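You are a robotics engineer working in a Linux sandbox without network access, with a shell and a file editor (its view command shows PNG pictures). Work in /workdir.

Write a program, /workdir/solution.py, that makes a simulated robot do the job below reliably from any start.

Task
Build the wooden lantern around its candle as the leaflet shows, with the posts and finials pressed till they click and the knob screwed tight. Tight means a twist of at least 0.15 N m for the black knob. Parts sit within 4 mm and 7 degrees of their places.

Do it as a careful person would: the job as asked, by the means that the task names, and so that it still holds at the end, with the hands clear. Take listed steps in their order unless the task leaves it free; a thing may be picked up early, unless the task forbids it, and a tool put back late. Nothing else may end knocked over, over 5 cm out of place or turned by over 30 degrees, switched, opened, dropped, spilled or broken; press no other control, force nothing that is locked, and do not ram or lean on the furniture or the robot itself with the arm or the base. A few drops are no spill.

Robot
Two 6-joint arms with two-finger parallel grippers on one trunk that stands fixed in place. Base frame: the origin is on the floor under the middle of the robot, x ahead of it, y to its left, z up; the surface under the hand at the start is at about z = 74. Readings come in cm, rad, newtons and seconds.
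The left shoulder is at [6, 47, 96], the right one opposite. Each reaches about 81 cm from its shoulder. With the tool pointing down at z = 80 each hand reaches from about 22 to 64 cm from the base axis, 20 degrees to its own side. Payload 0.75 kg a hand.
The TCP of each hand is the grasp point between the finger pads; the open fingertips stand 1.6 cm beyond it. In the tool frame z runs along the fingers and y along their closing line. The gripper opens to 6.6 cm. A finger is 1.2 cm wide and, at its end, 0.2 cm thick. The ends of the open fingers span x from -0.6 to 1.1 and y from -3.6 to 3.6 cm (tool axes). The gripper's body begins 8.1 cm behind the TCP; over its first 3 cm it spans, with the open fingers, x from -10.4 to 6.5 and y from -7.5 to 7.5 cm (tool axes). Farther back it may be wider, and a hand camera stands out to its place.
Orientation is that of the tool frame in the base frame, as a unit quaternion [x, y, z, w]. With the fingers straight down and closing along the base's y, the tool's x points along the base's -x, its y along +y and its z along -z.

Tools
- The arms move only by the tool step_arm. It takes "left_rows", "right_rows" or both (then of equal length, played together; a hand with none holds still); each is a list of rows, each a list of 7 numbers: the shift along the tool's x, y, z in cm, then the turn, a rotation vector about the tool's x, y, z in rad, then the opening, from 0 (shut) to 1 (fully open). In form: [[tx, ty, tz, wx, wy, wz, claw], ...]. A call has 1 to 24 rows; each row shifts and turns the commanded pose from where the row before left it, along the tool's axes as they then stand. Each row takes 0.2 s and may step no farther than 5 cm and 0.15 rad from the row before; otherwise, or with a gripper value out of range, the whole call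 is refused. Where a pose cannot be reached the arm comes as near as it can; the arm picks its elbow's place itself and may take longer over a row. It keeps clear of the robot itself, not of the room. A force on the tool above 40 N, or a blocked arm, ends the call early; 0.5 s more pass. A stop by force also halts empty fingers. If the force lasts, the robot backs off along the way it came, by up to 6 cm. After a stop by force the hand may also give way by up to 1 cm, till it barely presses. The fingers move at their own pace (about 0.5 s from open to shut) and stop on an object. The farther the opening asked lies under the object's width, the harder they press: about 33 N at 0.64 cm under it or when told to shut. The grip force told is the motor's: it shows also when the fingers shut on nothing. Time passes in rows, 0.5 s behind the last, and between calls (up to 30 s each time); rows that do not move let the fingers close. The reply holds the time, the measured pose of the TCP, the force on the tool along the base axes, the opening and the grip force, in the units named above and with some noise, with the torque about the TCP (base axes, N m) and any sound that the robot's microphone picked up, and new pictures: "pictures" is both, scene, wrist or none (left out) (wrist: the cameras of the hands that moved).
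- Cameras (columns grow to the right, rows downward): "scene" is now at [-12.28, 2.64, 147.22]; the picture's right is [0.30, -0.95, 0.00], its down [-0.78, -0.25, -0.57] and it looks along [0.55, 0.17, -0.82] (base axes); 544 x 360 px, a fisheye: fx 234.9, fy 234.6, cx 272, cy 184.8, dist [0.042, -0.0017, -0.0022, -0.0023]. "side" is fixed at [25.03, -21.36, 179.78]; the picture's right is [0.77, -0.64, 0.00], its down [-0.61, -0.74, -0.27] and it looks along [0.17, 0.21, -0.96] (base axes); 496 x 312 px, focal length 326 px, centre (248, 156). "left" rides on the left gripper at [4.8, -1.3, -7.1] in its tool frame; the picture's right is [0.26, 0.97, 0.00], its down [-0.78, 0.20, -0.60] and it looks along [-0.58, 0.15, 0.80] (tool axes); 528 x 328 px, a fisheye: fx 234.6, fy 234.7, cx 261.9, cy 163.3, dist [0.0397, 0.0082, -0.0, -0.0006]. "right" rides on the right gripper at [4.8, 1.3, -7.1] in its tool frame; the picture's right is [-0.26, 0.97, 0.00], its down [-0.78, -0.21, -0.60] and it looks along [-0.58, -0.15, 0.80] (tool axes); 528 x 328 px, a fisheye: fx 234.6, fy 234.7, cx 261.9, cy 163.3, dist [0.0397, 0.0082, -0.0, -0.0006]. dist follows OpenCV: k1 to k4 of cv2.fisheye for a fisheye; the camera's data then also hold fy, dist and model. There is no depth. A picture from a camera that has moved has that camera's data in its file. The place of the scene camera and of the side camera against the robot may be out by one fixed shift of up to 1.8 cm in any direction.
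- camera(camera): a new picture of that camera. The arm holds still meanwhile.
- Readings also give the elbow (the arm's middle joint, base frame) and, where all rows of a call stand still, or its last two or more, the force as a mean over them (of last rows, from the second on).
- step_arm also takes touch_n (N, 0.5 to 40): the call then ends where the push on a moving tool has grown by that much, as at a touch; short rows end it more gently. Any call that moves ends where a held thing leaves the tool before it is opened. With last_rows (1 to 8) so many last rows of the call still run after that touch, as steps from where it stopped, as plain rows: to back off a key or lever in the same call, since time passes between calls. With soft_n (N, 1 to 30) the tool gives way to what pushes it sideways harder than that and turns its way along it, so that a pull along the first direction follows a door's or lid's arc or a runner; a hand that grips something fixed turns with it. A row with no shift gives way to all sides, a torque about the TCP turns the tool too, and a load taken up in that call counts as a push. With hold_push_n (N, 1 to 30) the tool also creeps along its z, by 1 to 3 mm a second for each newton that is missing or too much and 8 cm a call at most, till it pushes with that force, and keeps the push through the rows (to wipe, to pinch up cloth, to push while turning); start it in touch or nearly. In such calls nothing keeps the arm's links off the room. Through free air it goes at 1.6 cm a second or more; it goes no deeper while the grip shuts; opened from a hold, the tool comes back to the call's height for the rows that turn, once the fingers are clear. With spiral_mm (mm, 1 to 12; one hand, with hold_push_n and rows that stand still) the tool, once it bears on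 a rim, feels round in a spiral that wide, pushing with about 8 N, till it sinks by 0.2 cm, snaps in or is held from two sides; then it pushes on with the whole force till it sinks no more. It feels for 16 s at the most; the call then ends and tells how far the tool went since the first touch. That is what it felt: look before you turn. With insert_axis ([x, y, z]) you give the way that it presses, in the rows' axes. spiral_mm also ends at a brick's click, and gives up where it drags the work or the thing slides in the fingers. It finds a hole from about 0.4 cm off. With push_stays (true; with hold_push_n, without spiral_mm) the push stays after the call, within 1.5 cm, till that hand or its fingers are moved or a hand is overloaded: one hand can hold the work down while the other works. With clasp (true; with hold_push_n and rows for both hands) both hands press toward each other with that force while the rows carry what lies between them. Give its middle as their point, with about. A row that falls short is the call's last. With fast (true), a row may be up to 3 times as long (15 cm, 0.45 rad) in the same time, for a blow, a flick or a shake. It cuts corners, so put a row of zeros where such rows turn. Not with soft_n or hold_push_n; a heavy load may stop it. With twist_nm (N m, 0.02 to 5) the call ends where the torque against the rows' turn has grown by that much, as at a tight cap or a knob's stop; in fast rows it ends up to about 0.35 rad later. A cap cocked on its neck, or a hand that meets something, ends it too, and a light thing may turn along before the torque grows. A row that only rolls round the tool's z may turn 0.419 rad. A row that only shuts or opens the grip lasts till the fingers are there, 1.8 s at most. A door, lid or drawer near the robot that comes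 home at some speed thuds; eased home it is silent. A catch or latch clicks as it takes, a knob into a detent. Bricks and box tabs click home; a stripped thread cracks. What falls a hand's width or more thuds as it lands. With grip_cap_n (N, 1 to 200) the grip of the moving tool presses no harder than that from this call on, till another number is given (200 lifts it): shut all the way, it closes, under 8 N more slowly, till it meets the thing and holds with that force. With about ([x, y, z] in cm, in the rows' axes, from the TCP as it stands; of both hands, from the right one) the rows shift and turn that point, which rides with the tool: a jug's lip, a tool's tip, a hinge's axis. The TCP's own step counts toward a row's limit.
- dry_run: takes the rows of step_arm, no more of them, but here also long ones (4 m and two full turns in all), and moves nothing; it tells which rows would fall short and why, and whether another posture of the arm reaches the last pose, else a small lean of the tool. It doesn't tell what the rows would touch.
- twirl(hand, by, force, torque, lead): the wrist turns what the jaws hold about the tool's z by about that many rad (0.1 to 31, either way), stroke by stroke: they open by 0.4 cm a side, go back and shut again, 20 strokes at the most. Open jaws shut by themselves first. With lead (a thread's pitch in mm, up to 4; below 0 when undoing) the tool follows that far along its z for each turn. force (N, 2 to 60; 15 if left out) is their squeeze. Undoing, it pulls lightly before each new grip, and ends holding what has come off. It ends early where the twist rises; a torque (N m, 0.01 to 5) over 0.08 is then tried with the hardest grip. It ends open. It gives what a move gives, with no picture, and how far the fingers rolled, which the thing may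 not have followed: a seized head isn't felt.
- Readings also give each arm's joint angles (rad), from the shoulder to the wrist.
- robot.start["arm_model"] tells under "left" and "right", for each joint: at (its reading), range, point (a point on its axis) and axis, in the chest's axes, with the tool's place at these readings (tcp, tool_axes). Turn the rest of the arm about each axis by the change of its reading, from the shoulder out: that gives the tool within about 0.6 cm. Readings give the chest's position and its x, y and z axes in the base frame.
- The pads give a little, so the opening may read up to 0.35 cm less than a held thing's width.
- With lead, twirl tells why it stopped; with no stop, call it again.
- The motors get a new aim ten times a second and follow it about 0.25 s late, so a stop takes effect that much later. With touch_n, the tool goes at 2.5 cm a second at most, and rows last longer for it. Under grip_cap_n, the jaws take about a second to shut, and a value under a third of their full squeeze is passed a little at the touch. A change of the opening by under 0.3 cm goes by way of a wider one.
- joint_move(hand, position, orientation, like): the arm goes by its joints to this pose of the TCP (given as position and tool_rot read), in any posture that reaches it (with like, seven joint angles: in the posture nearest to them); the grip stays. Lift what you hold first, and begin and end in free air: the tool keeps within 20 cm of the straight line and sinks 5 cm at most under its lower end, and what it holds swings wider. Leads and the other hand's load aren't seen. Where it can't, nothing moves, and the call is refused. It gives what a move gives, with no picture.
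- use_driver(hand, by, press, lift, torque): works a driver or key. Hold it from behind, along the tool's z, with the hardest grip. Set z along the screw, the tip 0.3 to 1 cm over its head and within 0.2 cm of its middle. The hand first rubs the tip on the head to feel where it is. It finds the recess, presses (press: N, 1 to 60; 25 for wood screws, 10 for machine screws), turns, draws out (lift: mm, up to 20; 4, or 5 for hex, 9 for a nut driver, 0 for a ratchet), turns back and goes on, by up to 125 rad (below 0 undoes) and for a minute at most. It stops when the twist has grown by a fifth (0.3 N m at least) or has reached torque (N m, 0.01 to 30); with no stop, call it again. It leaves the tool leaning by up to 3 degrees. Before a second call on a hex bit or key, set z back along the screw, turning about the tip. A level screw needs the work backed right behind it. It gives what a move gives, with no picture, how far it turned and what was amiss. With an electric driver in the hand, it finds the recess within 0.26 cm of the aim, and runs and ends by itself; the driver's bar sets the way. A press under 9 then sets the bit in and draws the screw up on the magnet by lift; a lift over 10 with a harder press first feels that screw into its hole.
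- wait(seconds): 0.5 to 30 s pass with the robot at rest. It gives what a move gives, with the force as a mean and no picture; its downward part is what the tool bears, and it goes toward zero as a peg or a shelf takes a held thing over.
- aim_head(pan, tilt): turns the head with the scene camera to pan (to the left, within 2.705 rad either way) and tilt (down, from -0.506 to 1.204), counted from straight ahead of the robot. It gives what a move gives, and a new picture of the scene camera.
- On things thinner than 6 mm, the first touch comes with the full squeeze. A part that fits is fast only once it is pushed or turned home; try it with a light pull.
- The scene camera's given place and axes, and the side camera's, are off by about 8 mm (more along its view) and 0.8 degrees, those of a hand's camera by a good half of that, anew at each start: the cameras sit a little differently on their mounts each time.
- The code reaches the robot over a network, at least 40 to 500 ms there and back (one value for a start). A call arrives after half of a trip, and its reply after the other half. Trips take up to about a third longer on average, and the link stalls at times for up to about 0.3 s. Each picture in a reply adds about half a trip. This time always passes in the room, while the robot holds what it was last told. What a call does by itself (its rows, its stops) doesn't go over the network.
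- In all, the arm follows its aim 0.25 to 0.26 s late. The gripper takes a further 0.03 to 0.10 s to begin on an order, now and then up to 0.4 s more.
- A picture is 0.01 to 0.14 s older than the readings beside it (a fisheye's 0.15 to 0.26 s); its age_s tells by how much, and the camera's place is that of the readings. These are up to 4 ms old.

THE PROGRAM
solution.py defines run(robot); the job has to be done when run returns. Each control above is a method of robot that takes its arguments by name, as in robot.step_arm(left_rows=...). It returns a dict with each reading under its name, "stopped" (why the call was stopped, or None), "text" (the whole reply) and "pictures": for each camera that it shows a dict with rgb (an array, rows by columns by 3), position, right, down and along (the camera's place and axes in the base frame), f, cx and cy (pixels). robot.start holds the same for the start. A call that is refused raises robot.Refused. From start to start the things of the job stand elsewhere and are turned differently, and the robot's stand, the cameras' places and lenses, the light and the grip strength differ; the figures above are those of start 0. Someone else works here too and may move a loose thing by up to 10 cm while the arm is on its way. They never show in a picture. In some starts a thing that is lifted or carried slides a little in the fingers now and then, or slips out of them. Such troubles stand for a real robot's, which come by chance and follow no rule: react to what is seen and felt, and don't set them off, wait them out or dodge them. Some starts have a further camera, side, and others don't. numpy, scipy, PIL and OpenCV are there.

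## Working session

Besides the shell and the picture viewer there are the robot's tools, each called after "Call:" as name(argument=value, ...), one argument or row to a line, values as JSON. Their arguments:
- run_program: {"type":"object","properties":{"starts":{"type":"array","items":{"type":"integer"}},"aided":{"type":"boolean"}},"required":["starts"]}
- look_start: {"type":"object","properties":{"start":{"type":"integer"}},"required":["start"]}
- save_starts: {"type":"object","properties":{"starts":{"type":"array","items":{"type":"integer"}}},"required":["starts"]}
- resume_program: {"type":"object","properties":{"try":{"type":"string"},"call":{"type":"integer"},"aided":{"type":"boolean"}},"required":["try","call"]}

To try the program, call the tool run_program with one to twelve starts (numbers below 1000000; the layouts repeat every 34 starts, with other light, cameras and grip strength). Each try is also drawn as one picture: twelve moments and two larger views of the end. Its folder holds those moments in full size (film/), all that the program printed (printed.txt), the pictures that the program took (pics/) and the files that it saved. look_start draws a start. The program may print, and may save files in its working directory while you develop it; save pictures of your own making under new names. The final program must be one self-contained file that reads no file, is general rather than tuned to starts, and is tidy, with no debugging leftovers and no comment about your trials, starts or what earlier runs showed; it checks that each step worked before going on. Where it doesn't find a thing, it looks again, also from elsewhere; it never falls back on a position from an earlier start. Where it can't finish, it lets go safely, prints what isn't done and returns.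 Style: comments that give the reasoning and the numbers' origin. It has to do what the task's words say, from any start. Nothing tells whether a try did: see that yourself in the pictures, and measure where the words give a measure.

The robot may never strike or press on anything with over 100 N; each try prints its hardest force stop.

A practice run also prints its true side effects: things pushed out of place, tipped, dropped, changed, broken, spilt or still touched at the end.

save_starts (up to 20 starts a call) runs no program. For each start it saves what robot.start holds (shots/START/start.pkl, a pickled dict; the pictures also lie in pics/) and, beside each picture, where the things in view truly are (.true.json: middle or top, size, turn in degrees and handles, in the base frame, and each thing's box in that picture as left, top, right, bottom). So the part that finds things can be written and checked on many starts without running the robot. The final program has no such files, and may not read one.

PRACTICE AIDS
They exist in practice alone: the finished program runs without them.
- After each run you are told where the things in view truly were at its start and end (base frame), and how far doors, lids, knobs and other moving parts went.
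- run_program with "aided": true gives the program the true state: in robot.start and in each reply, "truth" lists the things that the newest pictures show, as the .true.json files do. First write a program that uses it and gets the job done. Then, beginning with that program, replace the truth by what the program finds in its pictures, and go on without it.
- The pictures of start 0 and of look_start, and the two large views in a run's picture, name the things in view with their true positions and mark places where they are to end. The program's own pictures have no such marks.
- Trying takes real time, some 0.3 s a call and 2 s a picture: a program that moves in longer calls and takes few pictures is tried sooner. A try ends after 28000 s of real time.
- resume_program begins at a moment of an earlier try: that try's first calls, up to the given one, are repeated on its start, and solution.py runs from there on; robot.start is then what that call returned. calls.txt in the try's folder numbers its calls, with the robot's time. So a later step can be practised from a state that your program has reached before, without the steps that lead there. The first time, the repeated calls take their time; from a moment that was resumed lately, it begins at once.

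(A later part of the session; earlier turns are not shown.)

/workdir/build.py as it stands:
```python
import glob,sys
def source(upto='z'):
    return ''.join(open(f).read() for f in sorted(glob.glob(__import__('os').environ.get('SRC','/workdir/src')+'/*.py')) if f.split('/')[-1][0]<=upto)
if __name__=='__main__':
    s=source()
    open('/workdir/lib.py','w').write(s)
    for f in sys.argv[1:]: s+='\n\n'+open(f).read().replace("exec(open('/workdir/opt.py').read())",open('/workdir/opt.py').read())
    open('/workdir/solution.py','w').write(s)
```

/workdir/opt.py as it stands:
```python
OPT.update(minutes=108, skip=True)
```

```bash
cd /workdir && cat src/b_*.py src/e_*.py && cat harness.py && sed -n 200,228p src/i_*.py
```

```text
# ---------------------------------------------------------------- shapes

GREEN, BROWN, CREAM, WHITE, BLACK, GREY = range(6)


class Shape:
    """A thing as boxes, upright cylinders and balls, with sample points on its edges.

    An edge point is a row of: place, direction of the edge, the normals of the two faces that
    meet there, colour, and the length of edge that it stands for.
    """

    def __init__(self, colour, spacing):
        self.colour, self.spacing = colour, spacing
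        self.boxes, self.cylinders, self.balls = [], [], []
        self.edges = np.zeros((0, 14))

    def _points(self, place, along, face1, face2, colour, length):
        rows = np.zeros((len(place), 14))
        rows[:, :3], rows[:, 3:6], rows[:, 6:9], rows[:, 9:12] = place, along, face1, face2
        rows[:, 12], rows[:, 13] = self.colour if colour is None else colour, length / len(place)
        return rows

    def line(self, a, b, face1, face2, colour=None):
        a, b = np.array(a, float), np.array(b, float)
        count = max(2, round(norm(b - a) / self.spacing))
        place = a + np.outer((np.arange(count) + 0.8) / (count + 0.6), b - a)   # keeps off the corners
        self.edges = np.vstack([self.edges, self._points(place, unit(b - a), face1, face2, colour, norm(b - a))])
        return self

    def rectangle(self, x, y, z, wide, deep, facing, inward=False, colour=None):
        """The rim of a level face that looks up (1) or down (-1); inward makes it a hole's rim."""
        for side, along, half, length in ((0, 1, wide / 2, deep / 2), (1, 0, deep / 2, wide / 2)):
            for out in (np.eye(3)[side], -np.eye(3)[side]):
                middle, reach = np.array([x, y, z]) + out * half, np.eye(3)[along] * length
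                self.line(middle - reach, middle + reach, UP * facing, -out if inward else out, colour)
        return self

    def ring(self, x, y, z, radius, facing, inward=False, colour=None):
        count = max(10, round(2 * np.pi * radius / self.spacing))
        angle = np.arange(count) * 2 * np.pi / count
        out = np.c_[np.cos(angle), np.sin(angle), np.zeros(count)]
        rows = self._points([x, y, z] + radius * out, cross(UP, out), UP * facing, -out if inward else out,
                            colour, 2 * np.pi * radius)
        self.edges = np.vstack([self.edges, rows])
        return self

    def solid(self, x, y, low, high, wide, deep):
        self.boxes.append((np.array([x, y, (low + high) / 2]), np.array([wide, deep, high - low]) / 2))
        return self

    def box(self, x, y, low, high, wide, deep, ends=(-1, 1), colour=None):
        for facing in ends:
            self.rectangle(x, y, high if facing > 0 else low, wide, deep, facing, colour=colour)
        for i, j in itertools.product((-1, 1), repeat=2):
            corner = x + i * wide / 2, y + j * deep / 2
            self.line((*corner, low), (*corner, high), (i, 0, 0), (0, j, 0), colour)
        return self.solid(x, y, low, high, wide, deep)

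    def cylinder(self, x, y, low, high, radius, ends=(-1, 1), colour=None):
        for facing in ends:
            self.ring(x, y, high if facing > 0 else low, radius, facing, colour=colour)
        self.cylinders.append((x, y, low, high, radius, colour))
        return self

    def ball(self, z, radius, half_height, cut=np.inf):
        """A ball that may be squashed, or cut flat this far above and below its middle."""
        self.balls.append((np.array([0, 0, z]), np.array([radius, radius, half_height]), cut))
        return self

    def done(self):
        """Works out the boxes round all solids, and the ball round those."""
        self.blocks = (self.boxes + [(middle, np.minimum(half, [np.inf, np.inf, cut])) for middle, half, cut in self.balls]
                       + [(np.array([x, y, (low + high) / 2]), np.array([r, r, (high - low) / 2]))
                          for x, y, low, high, r, _ in self.cylinders])
        self.rounding = [0.0] * len(self.boxes) + [half[0] for _, half in self.blocks[len(self.boxes):]]
        extremes = np.array([*self.edges[:, :3], *(middle + sign * half for middle, half in self.blocks for sign in (-1, 1))])
        low, high = extremes.min(0), extremes.max(0)
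        self.middle, self.half = (low + high) / 2, (high - low) / 2
        self.radius, self.height = norm(self.half), high[2]
        return self

    def outline(self, eye):
        """The edge points that face the eye, with the outlines of the round solids."""
        view = eye - self.edges[:, :3]
        found = [self.edges[((view * self.edges[:, 6:9]).sum(1) > 0) | ((view * self.edges[:, 9:12]).sum(1) > 0)]]
        for x, y, low, high, radius, colour in self.cylinders:
            towards = eye[:2] - [x, y]
            count = max(1, round((high - low) / self.spacing))
            heights = np.outer(low + (high - low) * (np.arange(count) + 0.5) / count, UP)
            for sign in (-1, 1) if norm(towards) > 1.5 * radius else ():
                angle = np.arctan2(towards[1], towards[0]) + sign * np.arccos(radius / norm(towards))
                out, view = np.array([np.cos(angle), np.sin(angle), 0]), np.array([*unit(towards), 0])
                found.append(self._points([x, y, 0] + radius * out + heights, UP, out + view, out - view,
                                          colour, high - low))
        for middle, half, cut in self.balls:
            view = (eye - middle) / half
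            first = unit(cross(view, np.array([0.6, 0.8, 0])))
            second, angle = cross(unit(view), first), np.arange(32)[:, None] * np.pi / 16
            out = first * np.cos(angle) + second * np.sin(angle)
            place = view / (view @ view) + np.sqrt(max(1 - 1 / (view @ view), 0)) * out
            found.append(self._points(middle + place * half, unit(cross(view, out) * half), out + unit(view),
                                      out - unit(view), None, 2 * np.pi * half[0])[abs(place * half)[:, 2] < cut])
        return np.vstack(found)

    def hides(self, points, eye):
        """Which of the points have one of the solids between them and the eye."""
        skin = 0.02   # a point on a solid's own surface must not count as behind it
        ray = eye - points + 1e-9
        hidden = np.zeros(len(points), bool)

        def slabs(start, way, half):
            a, b = (-half - start) / way, (half - start) / way
            return np.minimum(a, b).max(1), np.maximum(a, b).min(1)

        def sphere(start, way):
            a, b = (way * way).sum(1), (start * way).sum(1)
            root = np.sqrt(np.maximum(b * b - a * ((start * start).sum(1) - 1), 0))
            return (-b - root) / a, (-b + root) / a

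        spans = [slabs(points - middle, ray, half - skin) for middle, half in self.boxes]
        # A cylinder is a ball without end that is cut flat.
        rods = [((x, y, (low + high) / 2), np.array([r, r, np.inf]), (high - low) / 2) for x, y, low, high, r, _ in self.cylinders]
        for middle, half, cut in self.balls + rods:
            a = sphere((points - middle) / (half - skin), ray / (half - skin))
            b = slabs(points[:, 2:] - middle[2], ray[:, 2:], cut - skin)
            spans.append((np.maximum(a[0], b[0]), np.minimum(a[1], b[1])))
        for enter, leave in spans:
            hidden |= (leave > np.maximum(enter, 0)) & (enter < 1)
        return hidden


# The kit's sizes, measured from close pictures of its parts. Each part's origin is the middle of
# its underside.
BASE_TOP = 2.0
CORNERS = [(5.0 * i, 5.0 * j) for i, j in ((1, 1), (-1, 1), (-1, -1), (1, -1))]
TENON, POST_TOP = 1.1, 14.12
PANEL_HEIGHT = 12.8
ROOF_TOP, SCREW_TOP = 1.42, 7.7
ROOF_PINS = [(1.045 * x, 1.045 * y) for x, y in CORNERS]
BLOCK_HEIGHT = 1.2
BLOCK_WIDTHS = {'large block': 5.8, 'medium block': 4.5, 'small block': 3.2}
TRAY_FLOOR, TRAY_RIM, TRAY_SIZE = 0.5, 1.5, (32.0, 28.0)
LEAFLET_LEAN = 0.41
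RACK_PLACES, POST_ROW, PANEL_ROW = (-4.6, 0.6, 5.8, 11.0), -6.95, 6.05   # along and across the left tray


def kit_shapes():
    shapes = {}
    base = shapes['base'] = Shape(BROWN, 0.5).box(0, 0, 0.25, BASE_TOP, 14.5, 14.5)
    base.cylinder(0, 0, BASE_TOP, BASE_TOP + 0.7, 0.33, (1,), CREAM)
    for x, y in CORNERS:
        base.rectangle(x, y, BASE_TOP, 1.2, 1.2, 1, inward=True)
    shapes['dish'] = Shape(BROWN, 0.4).cylinder(0, 0, 0, 1.5, 2.9).ring(0, 0, 1.5, 2.3, 1, inward=True)
    shapes['candle'] = Shape(CREAM, 0.5).cylinder(0, 0, 0, 7.0, 2.19).solid(0, 0, 7.0, 8.9, 0.8, 0.8)
    post = shapes['post'] = Shape(GREY, 0.6).box(0, 0, TENON, POST_TOP, 2.0, 2.0).solid(0, 0, 0, TENON, 1.1, 1.1)
    post.cylinder(0, 0, POST_TOP, 15.0, 0.33, (1,), CREAM)
    shapes['panel'] = Shape(BROWN, 0.7).box(0, 0, 0, PANEL_HEIGHT, 8.6, 0.5)
    roof = shapes['roof'] = Shape(GREY, 0.5).box(0, 0, 0, ROOF_TOP, 13.25, 13.25)
    roof.box(0, 0, ROOF_TOP, 4.8, 1.15, 1.15, (1,), CREAM).cylinder(0, 0, 4.8, SCREW_TOP, 0.36, (1,))
    for x, y in ROOF_PINS:
        roof.cylinder(x, y, ROOF_TOP, ROOF_TOP + 0.7, 0.3, (1,), CREAM)
    for name, wide in BLOCK_WIDTHS.items():
        block = shapes[name] = Shape(BROWN, 0.35).box(0, 0, 0, BLOCK_HEIGHT, wide, wide)
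        block.rectangle(0, 0, BLOCK_HEIGHT, 1.3, 1.3, 1, inward=True)
    bead = shapes['bead'] = Shape(GREY, 0.2).ball(0.9, 1.24, 1.24, cut=0.9)
    bead.ring(0, 0, 0, 0.835, -1).ring(0, 0, 1.8, 0.835, 1).ring(0, 0, 1.8, 0.44, 1, inward=True)
    knob = shapes['knob'] = Shape(BLACK, 0.3).cylinder(0, 0, 0, 0.9, 1.08, (-1,))
    knob.cylinder(0, 0, 0.9, 1.86, 1.48, (-1,)).ball(1.86, 1.48, 1.24)
    shapes['finial'] = Shape(BLACK, 0.2).cylinder(0, 0, 0, 0.95, 0.83, (-1,)).ball(0.95, 0.83, 0.85)
    long, wide = TRAY_SIZE
    tray = shapes['tray'] = Shape(GREEN, 1.0).rectangle(0, 0, 0, long - 0.25, wide - 0.25, -1)
    tray.rectangle(0, 0, TRAY_RIM - 0.15, long - 0.1, wide - 0.1, 1)   # the rim is rounded
    tray.solid(0, 0, 0, TRAY_FLOOR, long - 0.3, wide - 0.3)
    for sign in (-1, 1):
        tray.solid(sign * (long / 2 - 0.3), 0, 0, TRAY_RIM - 0.15, 0.35, wide - 0.25)
        tray.solid(0, sign * (wide / 2 - 0.3), 0, TRAY_RIM - 0.15, long - 0.25, 0.35)
    rack = shapes['rack'] = Shape(CREAM, 0.8).box(3.2, POST_ROW, TRAY_FLOOR, TRAY_FLOOR + TENON, 20.0, 3.4, (1,))
    for x in RACK_PLACES:
        rack.solid(x - 0.65, PANEL_ROW, TRAY_FLOOR, 1.7, 0.6, 7.2).solid(x + 0.65, PANEL_ROW, TRAY_FLOOR, 1.7, 0.6, 7.2)
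    shapes['leaflet'] = Shape(CREAM, 1.5).box(0, 0, 0, 29.7, 0.3, 42.0)
    # The robot's own stand, with the margin at which the arms refuse to go nearer.
    shapes['stand'] = Shape(BLACK, 1.0).solid(-6, 0, 0, 85.0, 50, 130)
    shapes['wall'] = Shape(GREY, 1.0).solid(0, -5, 0, 100, 200, 10)
    shapes['sticks'] = Shape(CREAM, 0.8).box(10, 5, TRAY_FLOOR, 1.7, 0.8, 10, (1,)).box(4, 5, TRAY_FLOOR, 1.7, 0.8, 10, (1,))
    # The gripper behind its fingers, within the span that the task gives: the rail, the bracket,
    # the camera and the wrist.
    shapes['gripper'] = (Shape(BLACK, 1.0).solid(0.25, 0, -11.1, -8.1, 7.5, 15.0).solid(-6.9, 0, -14.0, -8.1, 7.0, 6.0)
                         .solid(5.0, 0, -11.0, -6.2, 3.0, 5.0).solid(0, 0, -23.0, -11.1, 7.0, 7.0))
    shapes['fingers'] = Shape(BLACK, 1.0).solid(0.6, 0, -8.1, 1.6, 5.0, 13.0)
    shapes['forearm'] = Shape(BLACK, 1.0).solid(0, 0, -3.0, FOREARM, 7.0, 7.0)
    return {name: shape.done() for name, shape in shapes.items()}


SHAPES = kit_shapes()

# A finger in the tool frame, measured from the hand cameras' pictures, with y counted outward from
# its inner face. Its tip, knuckle, bulge and root are each given as z, both ends in x, and thickness.
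FINGER = [(1.6, -0.18, 0.78, 0.21), (-3.4, -1.4, 1.9, 3.0), (-4.7, -1.7, 2.95, 3.9), (-7.0, -2.0, 3.2, 4.2)]
TIP = np.array([0.3, 0.0, 1.6])


def finger_corners(gap, side):
    """The corners of each section; the inner face recedes a little from the tip on."""
    return [np.array([(x, side * (gap / 2 + y), z) for x in (back, front) for y in (0.065 * (TIP[2] - z), thick)])
            for z, back, front, thick in FINGER]


def finger_section(z):
    """A finger's ends in x and its thickness at this z."""
    sections = np.array(FINGER)[::-1]
    return [np.interp(z, sections[:, 0], sections[:, k]) for k in (1, 2, 3)]


def finger_bodies(gap):
    """Both fingers as stacks of boxes, for what they hide."""
    shape = Shape(BLACK, 1.0)
    for side, (low, high) in itertools.product((-1, 1), itertools.pairwise((-8.1, -4.7, -2.8, -1.2, 0.3, 1.6))):
        back, front, thick = finger_section((low + high) / 2)
        shape.solid((back + front) / 2, side * (gap + thick) / 2, low, high, front - back, thick)
    return shape.done()


def finger_shape(gap):
    """The edges that both fingertips show against the background: outer, inner and the very end."""
    shape = Shape(BLACK, 0.25)
    for side in (-1, 1):
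        tip, inward = finger_corners(gap, side)[0], (0, -side, 0)
        shape.line(tip[3], tip[3] + [0.648, 1.17 * side, -3.0], (0.98, 0, 0.2), (0, 0.93 * side, 0.37))
        shape.line(tip[0], tip[0] + [-1.026, 0.264 * side, -3.0], (-0.95, 0, 0.3), inward)
        shape.line(tip[0], tip[2], UP, inward)
    return shape.done()


# ---------------------------------------------------------------- keeping clear

def skin(shape, spacing):
    """Points all over a shape's surface."""
    found = []
    for (middle, half), rounded in zip(shape.blocks, shape.rounding):
        grid = np.stack(np.meshgrid(*(np.linspace(-1, 1, int(2 * h / spacing) + 2) for h in half)), -1).reshape(-1, 3)
        grid = grid[abs(grid).max(1) > 0.999]
        if rounded:
            grid[:, :2] *= (abs(grid[:, :2]).max(1) / (norm(grid[:, :2]) + 1e-9))[:, None]
        found.append(middle + grid * half)
    return np.vstack(found)


def bulk(gap, load=None):
    """The hand, with its load as a shape and a pose in the tool frame, as balls: rows of x, y, z and radius."""
    points = []
    for z in (1.6, 1.1, 0.5, -0.3, -1.2, -2.3, -3.4, -4.7, -5.9, -7.0):
        back, front, thick = finger_section(z)
        points += [(x, side * (gap / 2 + y), z, 0) for side in (-1, 1)
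                   for x in (back, (back + front) / 2, front) for y in (0, thick / 2, thick)]
    balls = [points, np.pad(GRIPPER_SKIN, ((0, 0), (0, 1)), constant_values=0.6)]
    if load is not None:
        shape, T = load
        balls.append(np.pad(carry(T, skin(shape, np.clip(shape.radius / 4, 0.6, 1.6))), ((0, 0), (0, 1))))
    return np.vstack(balls)


GRIPPER_SKIN = skin(SHAPES['gripper'], 2.4)


class Room:
    """The table and what stands on it, as boxes with rounded upright edges."""
    FAR = 5.0   # gaps wider than this are not told apart

    def __init__(self, placed):
        blocks = [(T[:3, :3], carry(T, middle), half, rounded) for shape, T in placed
                  for (middle, half), rounded in zip(shape.blocks, shape.rounding)]
        self.axes, self.middles, halves, self.rounding = map(np.array, zip(*blocks))
        self.cores = halves - np.outer(self.rounding, [1, 1, 0])
        self.extents = (abs(self.axes) @ halves[..., None])[..., 0] + self.FAR

    def gap(self, T, balls, upward=1.0):
        """The least gap round the balls at pose T. Gaps above a thing count upward times their size."""
        points, radii = carry(T, balls[:, :3]), balls[:, 3]
        near = ((self.middles + self.extents > points.min(0)) & (self.middles - self.extents < points.max(0))).all(1)
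        out = abs((points - self.middles[near, None]) @ self.axes[near]) - self.cores[near, None]
        x, y = out[..., 0], out[..., 1]
        side = np.hypot(np.maximum(x, 0), np.maximum(y, 0)) + np.minimum(np.maximum(x, y), 0) - self.rounding[near, None]
        gaps = np.maximum(side - radii, (out[..., 2] - radii) * upward)
        return min(gaps.min(initial=self.FAR), (points[:, 2] - radii - TABLE).min() * upward)


def apart(T0, T1):
    """How far the hand's outermost parts, some 25 cm round the TCP, move between two poses."""
    step = step_to(T1, T0)
    return np.hypot(norm(step[:3]), 25 * norm(step[3:]))


class Router:
    """Finds a way through the room for one hand, as straight runs of its joints."""

    def __init__(self, hand, room, balls):
        self.hand, self.room, self.balls = hand, room, balls

    def gap(self, q):
        T, points, _ = linkage(self.hand.side, q)
        forearm = np.c_[np.linspace(points[2], points[3], 8), np.full(8, 4.0)]
        return min(self.room.gap(self.hand.pose(q), self.balls), self.room.gap(pose(), forearm))

    def length(self, q0, q1):
        poses = [linkage(self.hand.side, q)[0] for q in np.linspace(q0, q1, 4)]
        return sum(apart(a, b) for a, b in zip(poses, poses[1:])) + 1e-3

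    def run(self, q0, q1, least):
        """Rows from q0 to q1, slow at both ends and near things, and their cost; None if the gap is too small."""
        length, done, cost, rows, gap = self.length(q0, q1), 0.0, 0.0, [], self.gap(q0)
        while done < length:
            step = min(np.clip(0.9 * gap, 0.7, 3.2), 0.6 + 0.7 * done, 0.25 + 0.5 * (length - done))
            done = min(done + step, length)
            rows.append(q0 + (q1 - q0) * done / length)
            gap = self.gap(rows[-1])
            if gap < least:
                return None, np.inf
            cost += step * (1 + 3 * max(3.0 - gap, 0) ** 2)   # soft joints sway by a centimetre or two
        return rows, cost

    def lifted(self, q, height):
        """The posture raised by this height, and drawn in where the arm is too short for that."""
        T = shifted(linkage(self.hand.side, q)[0], height * UP)
        wrist = T[:3, 3] - T[:3, 2] * HAND_LENGTH - SHOULDER[self.hand.side]
        too_far = norm(wrist[:2]) - np.sqrt(max(57.5 ** 2 - wrist[2] ** 2, 0))
        return joints_for(self.hand.side, shifted(T, -max(too_far, 0) * unit(wrist * [1, 1, 0])))

    def way(self, q0, q1):
        least = min(0.8, self.gap(q0) - 0.25, self.gap(q1) - 0.25)
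        stops = [q0, q1] + [self.lifted(q, height) for q in (q0, q1) for height in (3, 7, 12, 18, 25)]
        stops.append(self.lifted((q0 + q1) / 2, 20))
        chance, runs = np.random.default_rng(0), {}
        for _ in range(6):
            stops = stops[:2] + [q for q in stops[2:] if np.isfinite(strain(q)) and self.gap(q) > least]
            poses = [linkage(self.hand.side, q)[0] for q in stops]
            costs = np.array([[runs[a.tobytes(), b.tobytes()][1] if (a.tobytes(), b.tobytes()) in runs
                               else max(apart(Ta, Tb), 25 * abs(a - b)[5]) for b, Tb in zip(stops, poses)]
                              for a, Ta in zip(stops, poses)])
            while True:   # only the runs of the cheapest way are tried out, till one holds no surprise
                total, before = dijkstra(costs + 8, indices=0, return_predecessors=True)
                if not np.isfinite(total[1]):
                    break
                legs = [(before[1], 1)]
                while legs[0][0]:
                    legs.insert(0, (before[legs[0][0]], legs[0][0]))
                keys = [(stops[i].tobytes(), stops[j].tobytes()) for i, j in legs]
                if all(key in runs for key in keys):
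                    return [q for key in keys for q in runs[key][0]]
                for (i, j), key in zip(legs, keys):
                    if key not in runs:
                        runs[key] = self.run(stops[i], stops[j], least)
                        costs[i, j] = runs[key][1]
            stops += [self.lifted(q + chance.normal(0, [0.15, 0.15, 0.2, 0.2, 0.3, 0.6]), chance.uniform(0, 15))
                      for q in (q0, q1) for _ in range(10)]
        raise Trouble(f'the {self.hand.side} hand has no clear way')
# ================= development harness (not part of the final program)
import pickle, time, traceback, os, sys
np.set_printoptions(precision=2, suppress=True, linewidth=200, legacy='1.25')
OPT = {}
exec(open('/workdir/opt.py').read())
class Proxy:
    def __init__(s, robot, n=0):
        s.r, s.start, s.n, s.f, s.t = robot, robot.start, n, open('log.pkl', 'wb'), 0
        s.Refused = robot.Refused; s.keep('start', {}, robot.start)
    def keep(s, name, k, r):
        if name != 'camera' and time.time() - OPT.get('t0', time.time()) > 60 * (OPT.get('minutes', 999) + 6): raise SystemExit('time')
        r = dict(r); r['pictures'] = {c: {a: b for a, b in p.items() if a != 'rgb'} for c, p in r.get('pictures', {}).items()}
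        ex = {h: (H.command.copy(), H.way.copy(), H.learnt.copy(), H.held and H.held.kind) for h, H in B[0].bench.hands.items()} if B else None
        pickle.dump((name, k, r, ex), s.f); s.f.flush()
    def __getattr__(s, name):
        def call(**k):
            r = getattr(s.r, name)(**k); s.n += 1; s.keep(name, k, r); s.t = r.get('time', s.t)
            ex = [l for l in r['text'].split('\n') if l and not l.startswith(('time', 'left_', 'right_', 'chest', 'head pan')) and 'joints allow' not in l and 'stops so far' not in l]
            if ex and name != 'camera': log('   !', name, ex)
            return r
        return call
B, PX, LOGF, NPIC = [], [], [], [0]
def log(*a):
    print(f'[{PX[0].n} {PX[0].t:.0f}s]', *a, file=LOGF[0], flush=True)
class Pk(pickle.Pickler):
    def persistent_id(s, o):
        if isinstance(o, Proxy): return ('robot', 0)
        if isinstance(o, type) and globals().get(o.__name__) is o and o.__module__ == Builder.__module__: return ('class', o.__name__)
        if isinstance(o, Shape):
            for k, v in SHAPES.items():
                if v is o: return ('shape', k)
class Un(pickle.Unpickler):
    def persistent_load(s, p): return PX[0] if p[0] == 'robot' else globals()[p[1]] if p[0] == 'class' else SHAPES[p[1]]
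def hook(cls, name, before=None, after=None):
    if not hasattr(cls, name): return
    old = getattr(cls, name)
    def new(*a, **k):
        if before: before(*a, **k)
        r = old(*a, **k)
        if after: after(r, *a, **k)
        return r
    setattr(cls, name, new)
def checkpoint(b, name, *a):
    log('=====', name, 'cpu %.0f' % time.process_time(), 'min %.0f' % ((time.time() - OPT.get('t0', 0)) / 60))
    if name != 'end' and time.time() - OPT.get('t0', time.time()) > 60 * OPT.get('minutes', 999): raise SystemExit('time')
    if OPT.get('head') and len(b.todo) in OPT['head'] and b.todo[0] != 'survey': b.bench.look_with_head(); log('head')
    with open(f'cp{PX[0].n}.pkl', 'wb') as f: Pk(f).dump(b)
def ints(v): return ','.join('%d' % round(x) for x in v)
def miss(part):
    m = step_to(part.pose(), OPT['seat'].over(part, 0))
    return 'miss %s/%s' % (ints(m[:3] * 100), ints(m[3:] * 1000)) if norm(m[:2]) < 3 else ''
def looked(p, bench, hand, *a, **k):
    S = p.sights; NPIC[0] += 1; dots = []
    for s in S.values():
        if s.count and hasattr(s, 'spots'):
            g = s.hit & (abs(((s.found - s.spots) * s.across).sum(1)) < 1.1) if hasattr(s, 'found') and len(s.found) == len(s.spots) else np.zeros(s.count, bool)
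            dots.append(np.c_[s.spots, g].astype(np.float32))
    pickle.dump((PX[0].n, hand.side, np.vstack(dots) if dots else np.zeros((0, 3)), np.packbits(p.free)), DOTS); DOTS.flush()
    held = [h.held for h in bench.hands.values() if h.held]; f = OPT.get('focus')
    t = lambda x: '%s %.2f/%d' % (x.kind[:4], S[x].share, S[x].worth.sum())
    s = ''
    if held and OPT.get('seat'):
        s = miss(held[0])
        s += ' in %s' % ints((bench.world.x[held[0].unknowns] * [100, 100, 100, 1000, 1000, 1000])[[0, 2, 4]])
    elif f in S and OPT.get('plan') and hand is OPT['plan'].hand and f.parent is OPT['par']:
        s = 'off %s' % (inverse(OPT['plan'].grasp()) @ hand.pose())[:3, 3]
    log('look', hand.side[0], '%.2f' % agreement(S.values()), t(f) if f in S else '', s, *['LOW ' + t(x) for x in S if x is not f and x.kind not in ('tray','sticks','rack') and S[x].worth.sum() > 15 and S[x].share < .25 and hasattr(S[x], 'found')])
def transferring(b, plan):
    seat = plan.seat
    OPT.update(focus=plan.part, seat=seat, plan=plan, par=plan.part.parent); T = plan.goal @ plan.hold
    log('plan', plan.part.kind, plan.hand.side, 'cost %.1f' % OPT['cost'], 'tilt %.1f' % plan.grip.tilt, 'open %.1f' % plan.openings[0], 'lean %.2f' % plan.lean[1, 2], plan.part.pose()[:3, 3], '->', plan.goal[:3, 3], 'q', plan.hand.posture(plan.grasp())[1:], plan.hand.posture(T)[1:])
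hook(Builder, "step", lambda b, *a: checkpoint(b, *a)); hook(Bench, 'look', None, looked); hook(Fitter, 'watch', transferring)
hook(Fitter, 'confirm', None, lambda r, f, h, p: log('left', p.kind, miss(p)))
_T = Trouble.__init__
def _ti(s, *a): _T(s, *a); s.at = PX[0].n
_A = Builder.attempt
def _att(b, action, *a):
    def act(*a):
        try: action(*a)
        except Trouble as t:
            log(' X ', action.__name__, repr(t), '<', ' '.join(f.name for f in traceback.extract_tb(t.__traceback__)[1:] if f.name not in ('new', 'act'))); raise
    return _A(b, act, *a)
Builder.attempt = _att
hook(Hand, 'sink', None, lambda r, h, d, *a, **k: log('sink %.2f up %.2f' % (d, r), miss(h.held) if h.held else ''))
hook(Hand, 'hover', None, lambda r, h, T, n: log('hover' + '!' * (not r), n, miss(h.held), 'aim', ints((T @ h.held.local() - OPT['seat'].pose())[:2, 3] * 100)) if h.held else 0)
hook(World, 'trace', None, lambda r, w, p, t, s: log('trace', t.kind, '%.2f' % r[0], ints((np.array(r[1]) - w.x[t.unknowns]) * [100, 100, 100, 1000, 1000, 1000])))
hook(Hand, 'wiggle', None, lambda r, h, *a: log('wiggle up %.2f' % r, miss(h.held)))
hook(Fitter, 'feel', lambda f, h, s: OPT.update(nom=h.held.nominal), lambda r, f, h, s: log('felt', (h.held.nominal - OPT['nom'])[:3, 3]))
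hook(Bench, 'find_again', None, lambda r, b, t: log('again', t.kind, t.pose()[:3, 3], yaw_of(t.pose())))
hook(Hand, 'press', None, lambda r, h, f, *a, **k: log('press', f, 'z %.2f' % h.pose()[2, 3], 'gap', h.gap))
hook(Hand, 'open', None, lambda r, h, g, squeeze=200: g == 0 and log('shut', h.gap, squeeze))
hook(Hand, 'roll', None, lambda r, h, a, free=True: log('roll %.2f twist %.2f lag %.0f' % (a, h.twist, 1000 * (h.command[5] - h.q[5])), 'base yaw %.3f' % yaw_of(B[0].bench.base.pose())))
hook(Fitter, 'centre', None, lambda r, f, p, hold, n: log('centred', n, 'height %.2f' % p.seat.height(p.part), 'off', (shifted(hold, p.part.pose()[:3, 3]) - p.hand.pose())[:3, 3]))
hook(Finder, 'find', None, lambda r, f, kinds, *a, **k: log('found', len(r), 'of', len(kinds), [(t.kind[:3], *t.pose()[:2, 3].round(1)) for t in r]))
hook(Planner, 'cheapest', None, lambda r, *a: OPT.update(cost=r[0]))
def run(robot):
    global DOTS
    LOGF.append(open('log.txt', 'w')); DOTS = open('dots.pkl', 'wb'); cp = OPT.get('resume')
    PX.append(Proxy(robot, int(cp.split('cp')[-1][:-4]) if cp else 0))
    B.append(Un(open(cp, 'rb')).load() if cp else Builder(PX[0])); b = B[0]
    if 'steps' in OPT: b.todo = b.todo[:OPT['steps']]
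    if 'patch' in OPT: OPT['patch'](b)
    OPT['t0'] = time.time(); OPT['skipped'] = []
    try:
        b.build()
        while OPT.get('skip') and len(b.todo) > 1 and b.todo[0] not in ('survey', 'base'):
            OPT['skipped'].append(b.todo.pop(0)); b.build()
    except BaseException as e:
        log(traceback.format_exc()); print('FAILED', b.todo[:1], repr(e))
    checkpoint(b, "end"); print('calls', PX[0].n, 'pics', NPIC[0], 'cpu %.0f' % time.process_time(), 'left', len(b.todo), 'skipped', OPT['skipped'])
        for force in (4, 9, 15):
            if not self.bench.clicked():
                hand.press(force)
        return self.bench.clicked()

    def screw(self, plan):
        """Turns the knob down its thread and tight.

        A stroke moves the last joint alone, so that the lantern is not dragged about; a tilted tool
        takes short strokes. Fingers that slip round the knob walk off it, so it is turned in one
        go only while it is surely far from the thread's end.
        """
        hand, knob, seat = plan.hand, plan.part, plan.seat
        free, height = 0, seat.height(knob)
        if not seat.has(knob):
            self.enter(hand, seat, seat.gates[0])
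            free, height = self.FREE_TURN, seat.gates[0]
        first, last = np.clip(hand.q[5], -1.7, 1.7) + np.array([-0.9, 0.9]) if plan.grip.tilt else (-2.6, 2.6)
        axes = hand.pose(np.append(hand.joints(seat.over(knob, 0) @ plan.hold, hand.q)[:5], first))[:3, :3]
        hold = pose(GRIPS['knob'][0] * UP - axes @ ((TIP[2] - GRIPS['knob'][1]) * UP), axes)
        self.leave(plan, height)
        for stroke in range(int(80 / (last - first))):
            angle, tight = last - hand.q[5], False
            free -= angle
            gently = free < 0 or seat.height(knob) < 0.25
            if stroke:
                hand.open(0, squeeze=200 if gently else 12)
                if not hand.grips(knob):
                    raise Trouble('the knob is not between the fingers')
```

```bash
cd /workdir && export OMP_NUM_THREADS=1 OPENBLAS_NUM_THREADS=1 && python u75.py 109 113 2>&1 | tail -12; grep -n "def upright" -A8 src/a_*.py; grep -n "def tool_axes" -A6 src/a_*.py; grep -n "def strain" -A14 src/a_*.py; grep -n "def spread" -A5 src/a_*.py; grep -n "def nudged" -A5 src/a_*.py;  grep -n "def yaw_of" -A5 src/a_*.py; cat rp.py | head -60; ls runs | tail -30
```

```text
109 131 up 14 [ 5 22] ly 48@345 (52) r 3.46 
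109 212 up 47 [57 37] ly 25@75 (60) r .53 <<<
109  42 up 18 [20 16] ly 41@315 (44) r 2.25 
113 137 up 16 [18 15] ly 35@300 (37) r 2.12 
113 219 up 51 [53 50] ly 28@225 (55) r .55 <<<
113 302 up 18 [20 16] ly 48@345 (52) r 2.59 
113  48 up 22 [27 17] ly 48@90 (56) r 2.16 
0.4250063896179199
62:def upright(place, yaw=0.0):
63-    return pose(place, about_z(yaw))
64-
65-
66-def inverse(T):
67-    return pose(-T[:3, 3] @ T[:3, :3], T[:3, :3].T)
68-
69-
70-def carry(T, points):
125:def tool_axes(heading, tilt, roll=0.0):
126-    """Fingers down, tipped forward by tilt towards heading, then rolled about themselves."""
127-    return about_z(heading) @ about_y(-tilt) @ np.diag([-1.0, 1, -1]) @ about_z(roll)
128-
129-
130-# ---------------------------------------------------------------- the arm as its motors read it
131-
178:def strain(q):
179-    """What a posture costs: nothing when easy, without bound near a joint's stop or a straight elbow or wrist."""
180-    bend, twist, pitch, roll = q[..., 2] - CRANK, abs(q[..., 3]), q[..., 4], abs(q[..., 5])
181-    cost = (3 * ramp(-bend, -0.9, -0.4) ** 2 + 3 * ramp(-pitch, -0.7, -0.2) ** 2 + 0.3 * twist ** 2
182-            + ramp(roll, 2.6, 2.9) + 2 * ramp(q[..., 1] - HIGHEST[1], -0.13, -0.03))
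183-    spare = np.minimum(q - LOWEST, HIGHEST - q) - [0.12, 0.03, 0.12, 0.12, 0.12, 0.12]   # the shoulder's stop bounds the reach
184-    allowed = (spare > 0).all(-1) & (bend > 0.4) & (bend < 2.4) & (pitch > 0.2) & (twist < 1.9)
185-    return np.where(allowed, cost, np.inf)
186-
187-
188-def loads(side, q):
189-    """The weight on each joint, from how far out the arm's mass lies from its axis; about 1 at full stretch."""
190-    T, points, axes = linkage(side, q)
191-    masses = [0.4 * points[1] + 0.6 * points[2], 0.6 * points[2] + 0.4 * points[3], (points[3] + T[:3, 3]) / 2]
192-    beyond = np.array([np.sum(masses[k:], 0) - (3 - k) * point for k, point in zip((0, 0, 1, 2, 2, 2), points)])
120:def spread(shift, height, lean, yaw):
121-    """Standard deviations of a pose: sideways, up, tipping and turning."""
122-    return np.array([shift, shift, height, lean, lean, yaw], float)
123-
124-
125-def tool_axes(heading, tilt, roll=0.0):
74:def nudged(T, step):
75-    """T shifted by step[:3] and turned about its own origin by step[3:], along its parent's axes."""
76-    return pose(T[:3, 3] + step[:3], turn(step[3:]) @ T[:3, :3])
77-
78-
79-def shifted(T, step):
88:def yaw_of(T):
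89-    return np.arctan2(T[1, 0], T[0, 0])
90-
91-
92-def lean_of(T):
93-    return np.arccos(np.clip(T[2, 2], -1, 1))
# replay of a recorded run through the present code: replay('42', from_cp, to_call) -> builder, {call: picture}
import build,sys,time,pickle,os,glob,traceback,types
from see import rd,pics
from PIL import Image
src=build.source()+'\n'+open('/workdir/harness.py').read().replace("exec(open('/workdir/opt.py').read())","")
exec(compile(src,'/workdir/lib_rp','exec')); open('/workdir/lib_rp','w').write(src)
class Done(BaseException): pass
class Replay:
    class Refused(Exception): pass
    def __init__(s,d,n,to):
        s.L,s.n0,s.P=pics(d); s.n=n; s.to=to; s.start=s.get(n)
    def get(s,n):
        r=dict(s.L[n-s.n0][2]); r['pictures']={c:{**p,'rgb':np.array(Image.open(s.P[n][c]).convert('RGB'))} for c,p in r['pictures'].items()}; return r
    def __getattr__(s,name):
        def call(**k):
            s.n+=1
            if s.n>s.to or s.n-s.n0>=len(s.L): raise Done('end')
            if s.L[s.n-s.n0][0]!=name: raise Done(f'diverged at {s.n}: {name} / {s.L[s.n-s.n0][0]}')
            return s.get(s.n)
        return call
def load(a,n,to=10**9):
    global DOTS
    d=rd(a); os.makedirs('/tmp/rp',exist_ok=True); os.chdir('/tmp/rp'); LOGF[:]=[open('log.txt','w')]; DOTS=open('dots.pkl','wb'); B[:]=[]
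    PX[:]=[Proxy(Replay(d,n,to),n)]; B.append(Un(open(f'{d}/cp{n}.pkl','rb')).load()); return B[0]
SEEN={}
def keep(p,bench,hand,*a,**k): p.poses={t:t.pose() for t in bench.world.things}; p.hand=hand.pose(); p.rgb=PX[0].r.get(PX[0].n)['pictures'][hand.side]['rgb']; SEEN[PX[0].n]=p
hook(Bench,'look',None,keep)
def replay(a,n,to=10**9):
    b=load(a,n,to); SEEN.clear()
    try: b.build()
    except (Done,Trouble) as e: print('stopped',PX[0].n,repr(e))
    os.chdir('/workdir'); return b,dict(SEEN)
023_start86
023_start87
023_start88
023_start89
023_start90
023_start91
024_start100
024_start101
024_start109
024_start113
024_start92
024_start93
024_start94
024_start95
024_start96
024_start97
024_start98
024_start99
025_start100
025_start101
025_start109
025_start113
025_start92
025_start93
025_start94
025_start95
025_start96
025_start97
025_start98
025_start99
```

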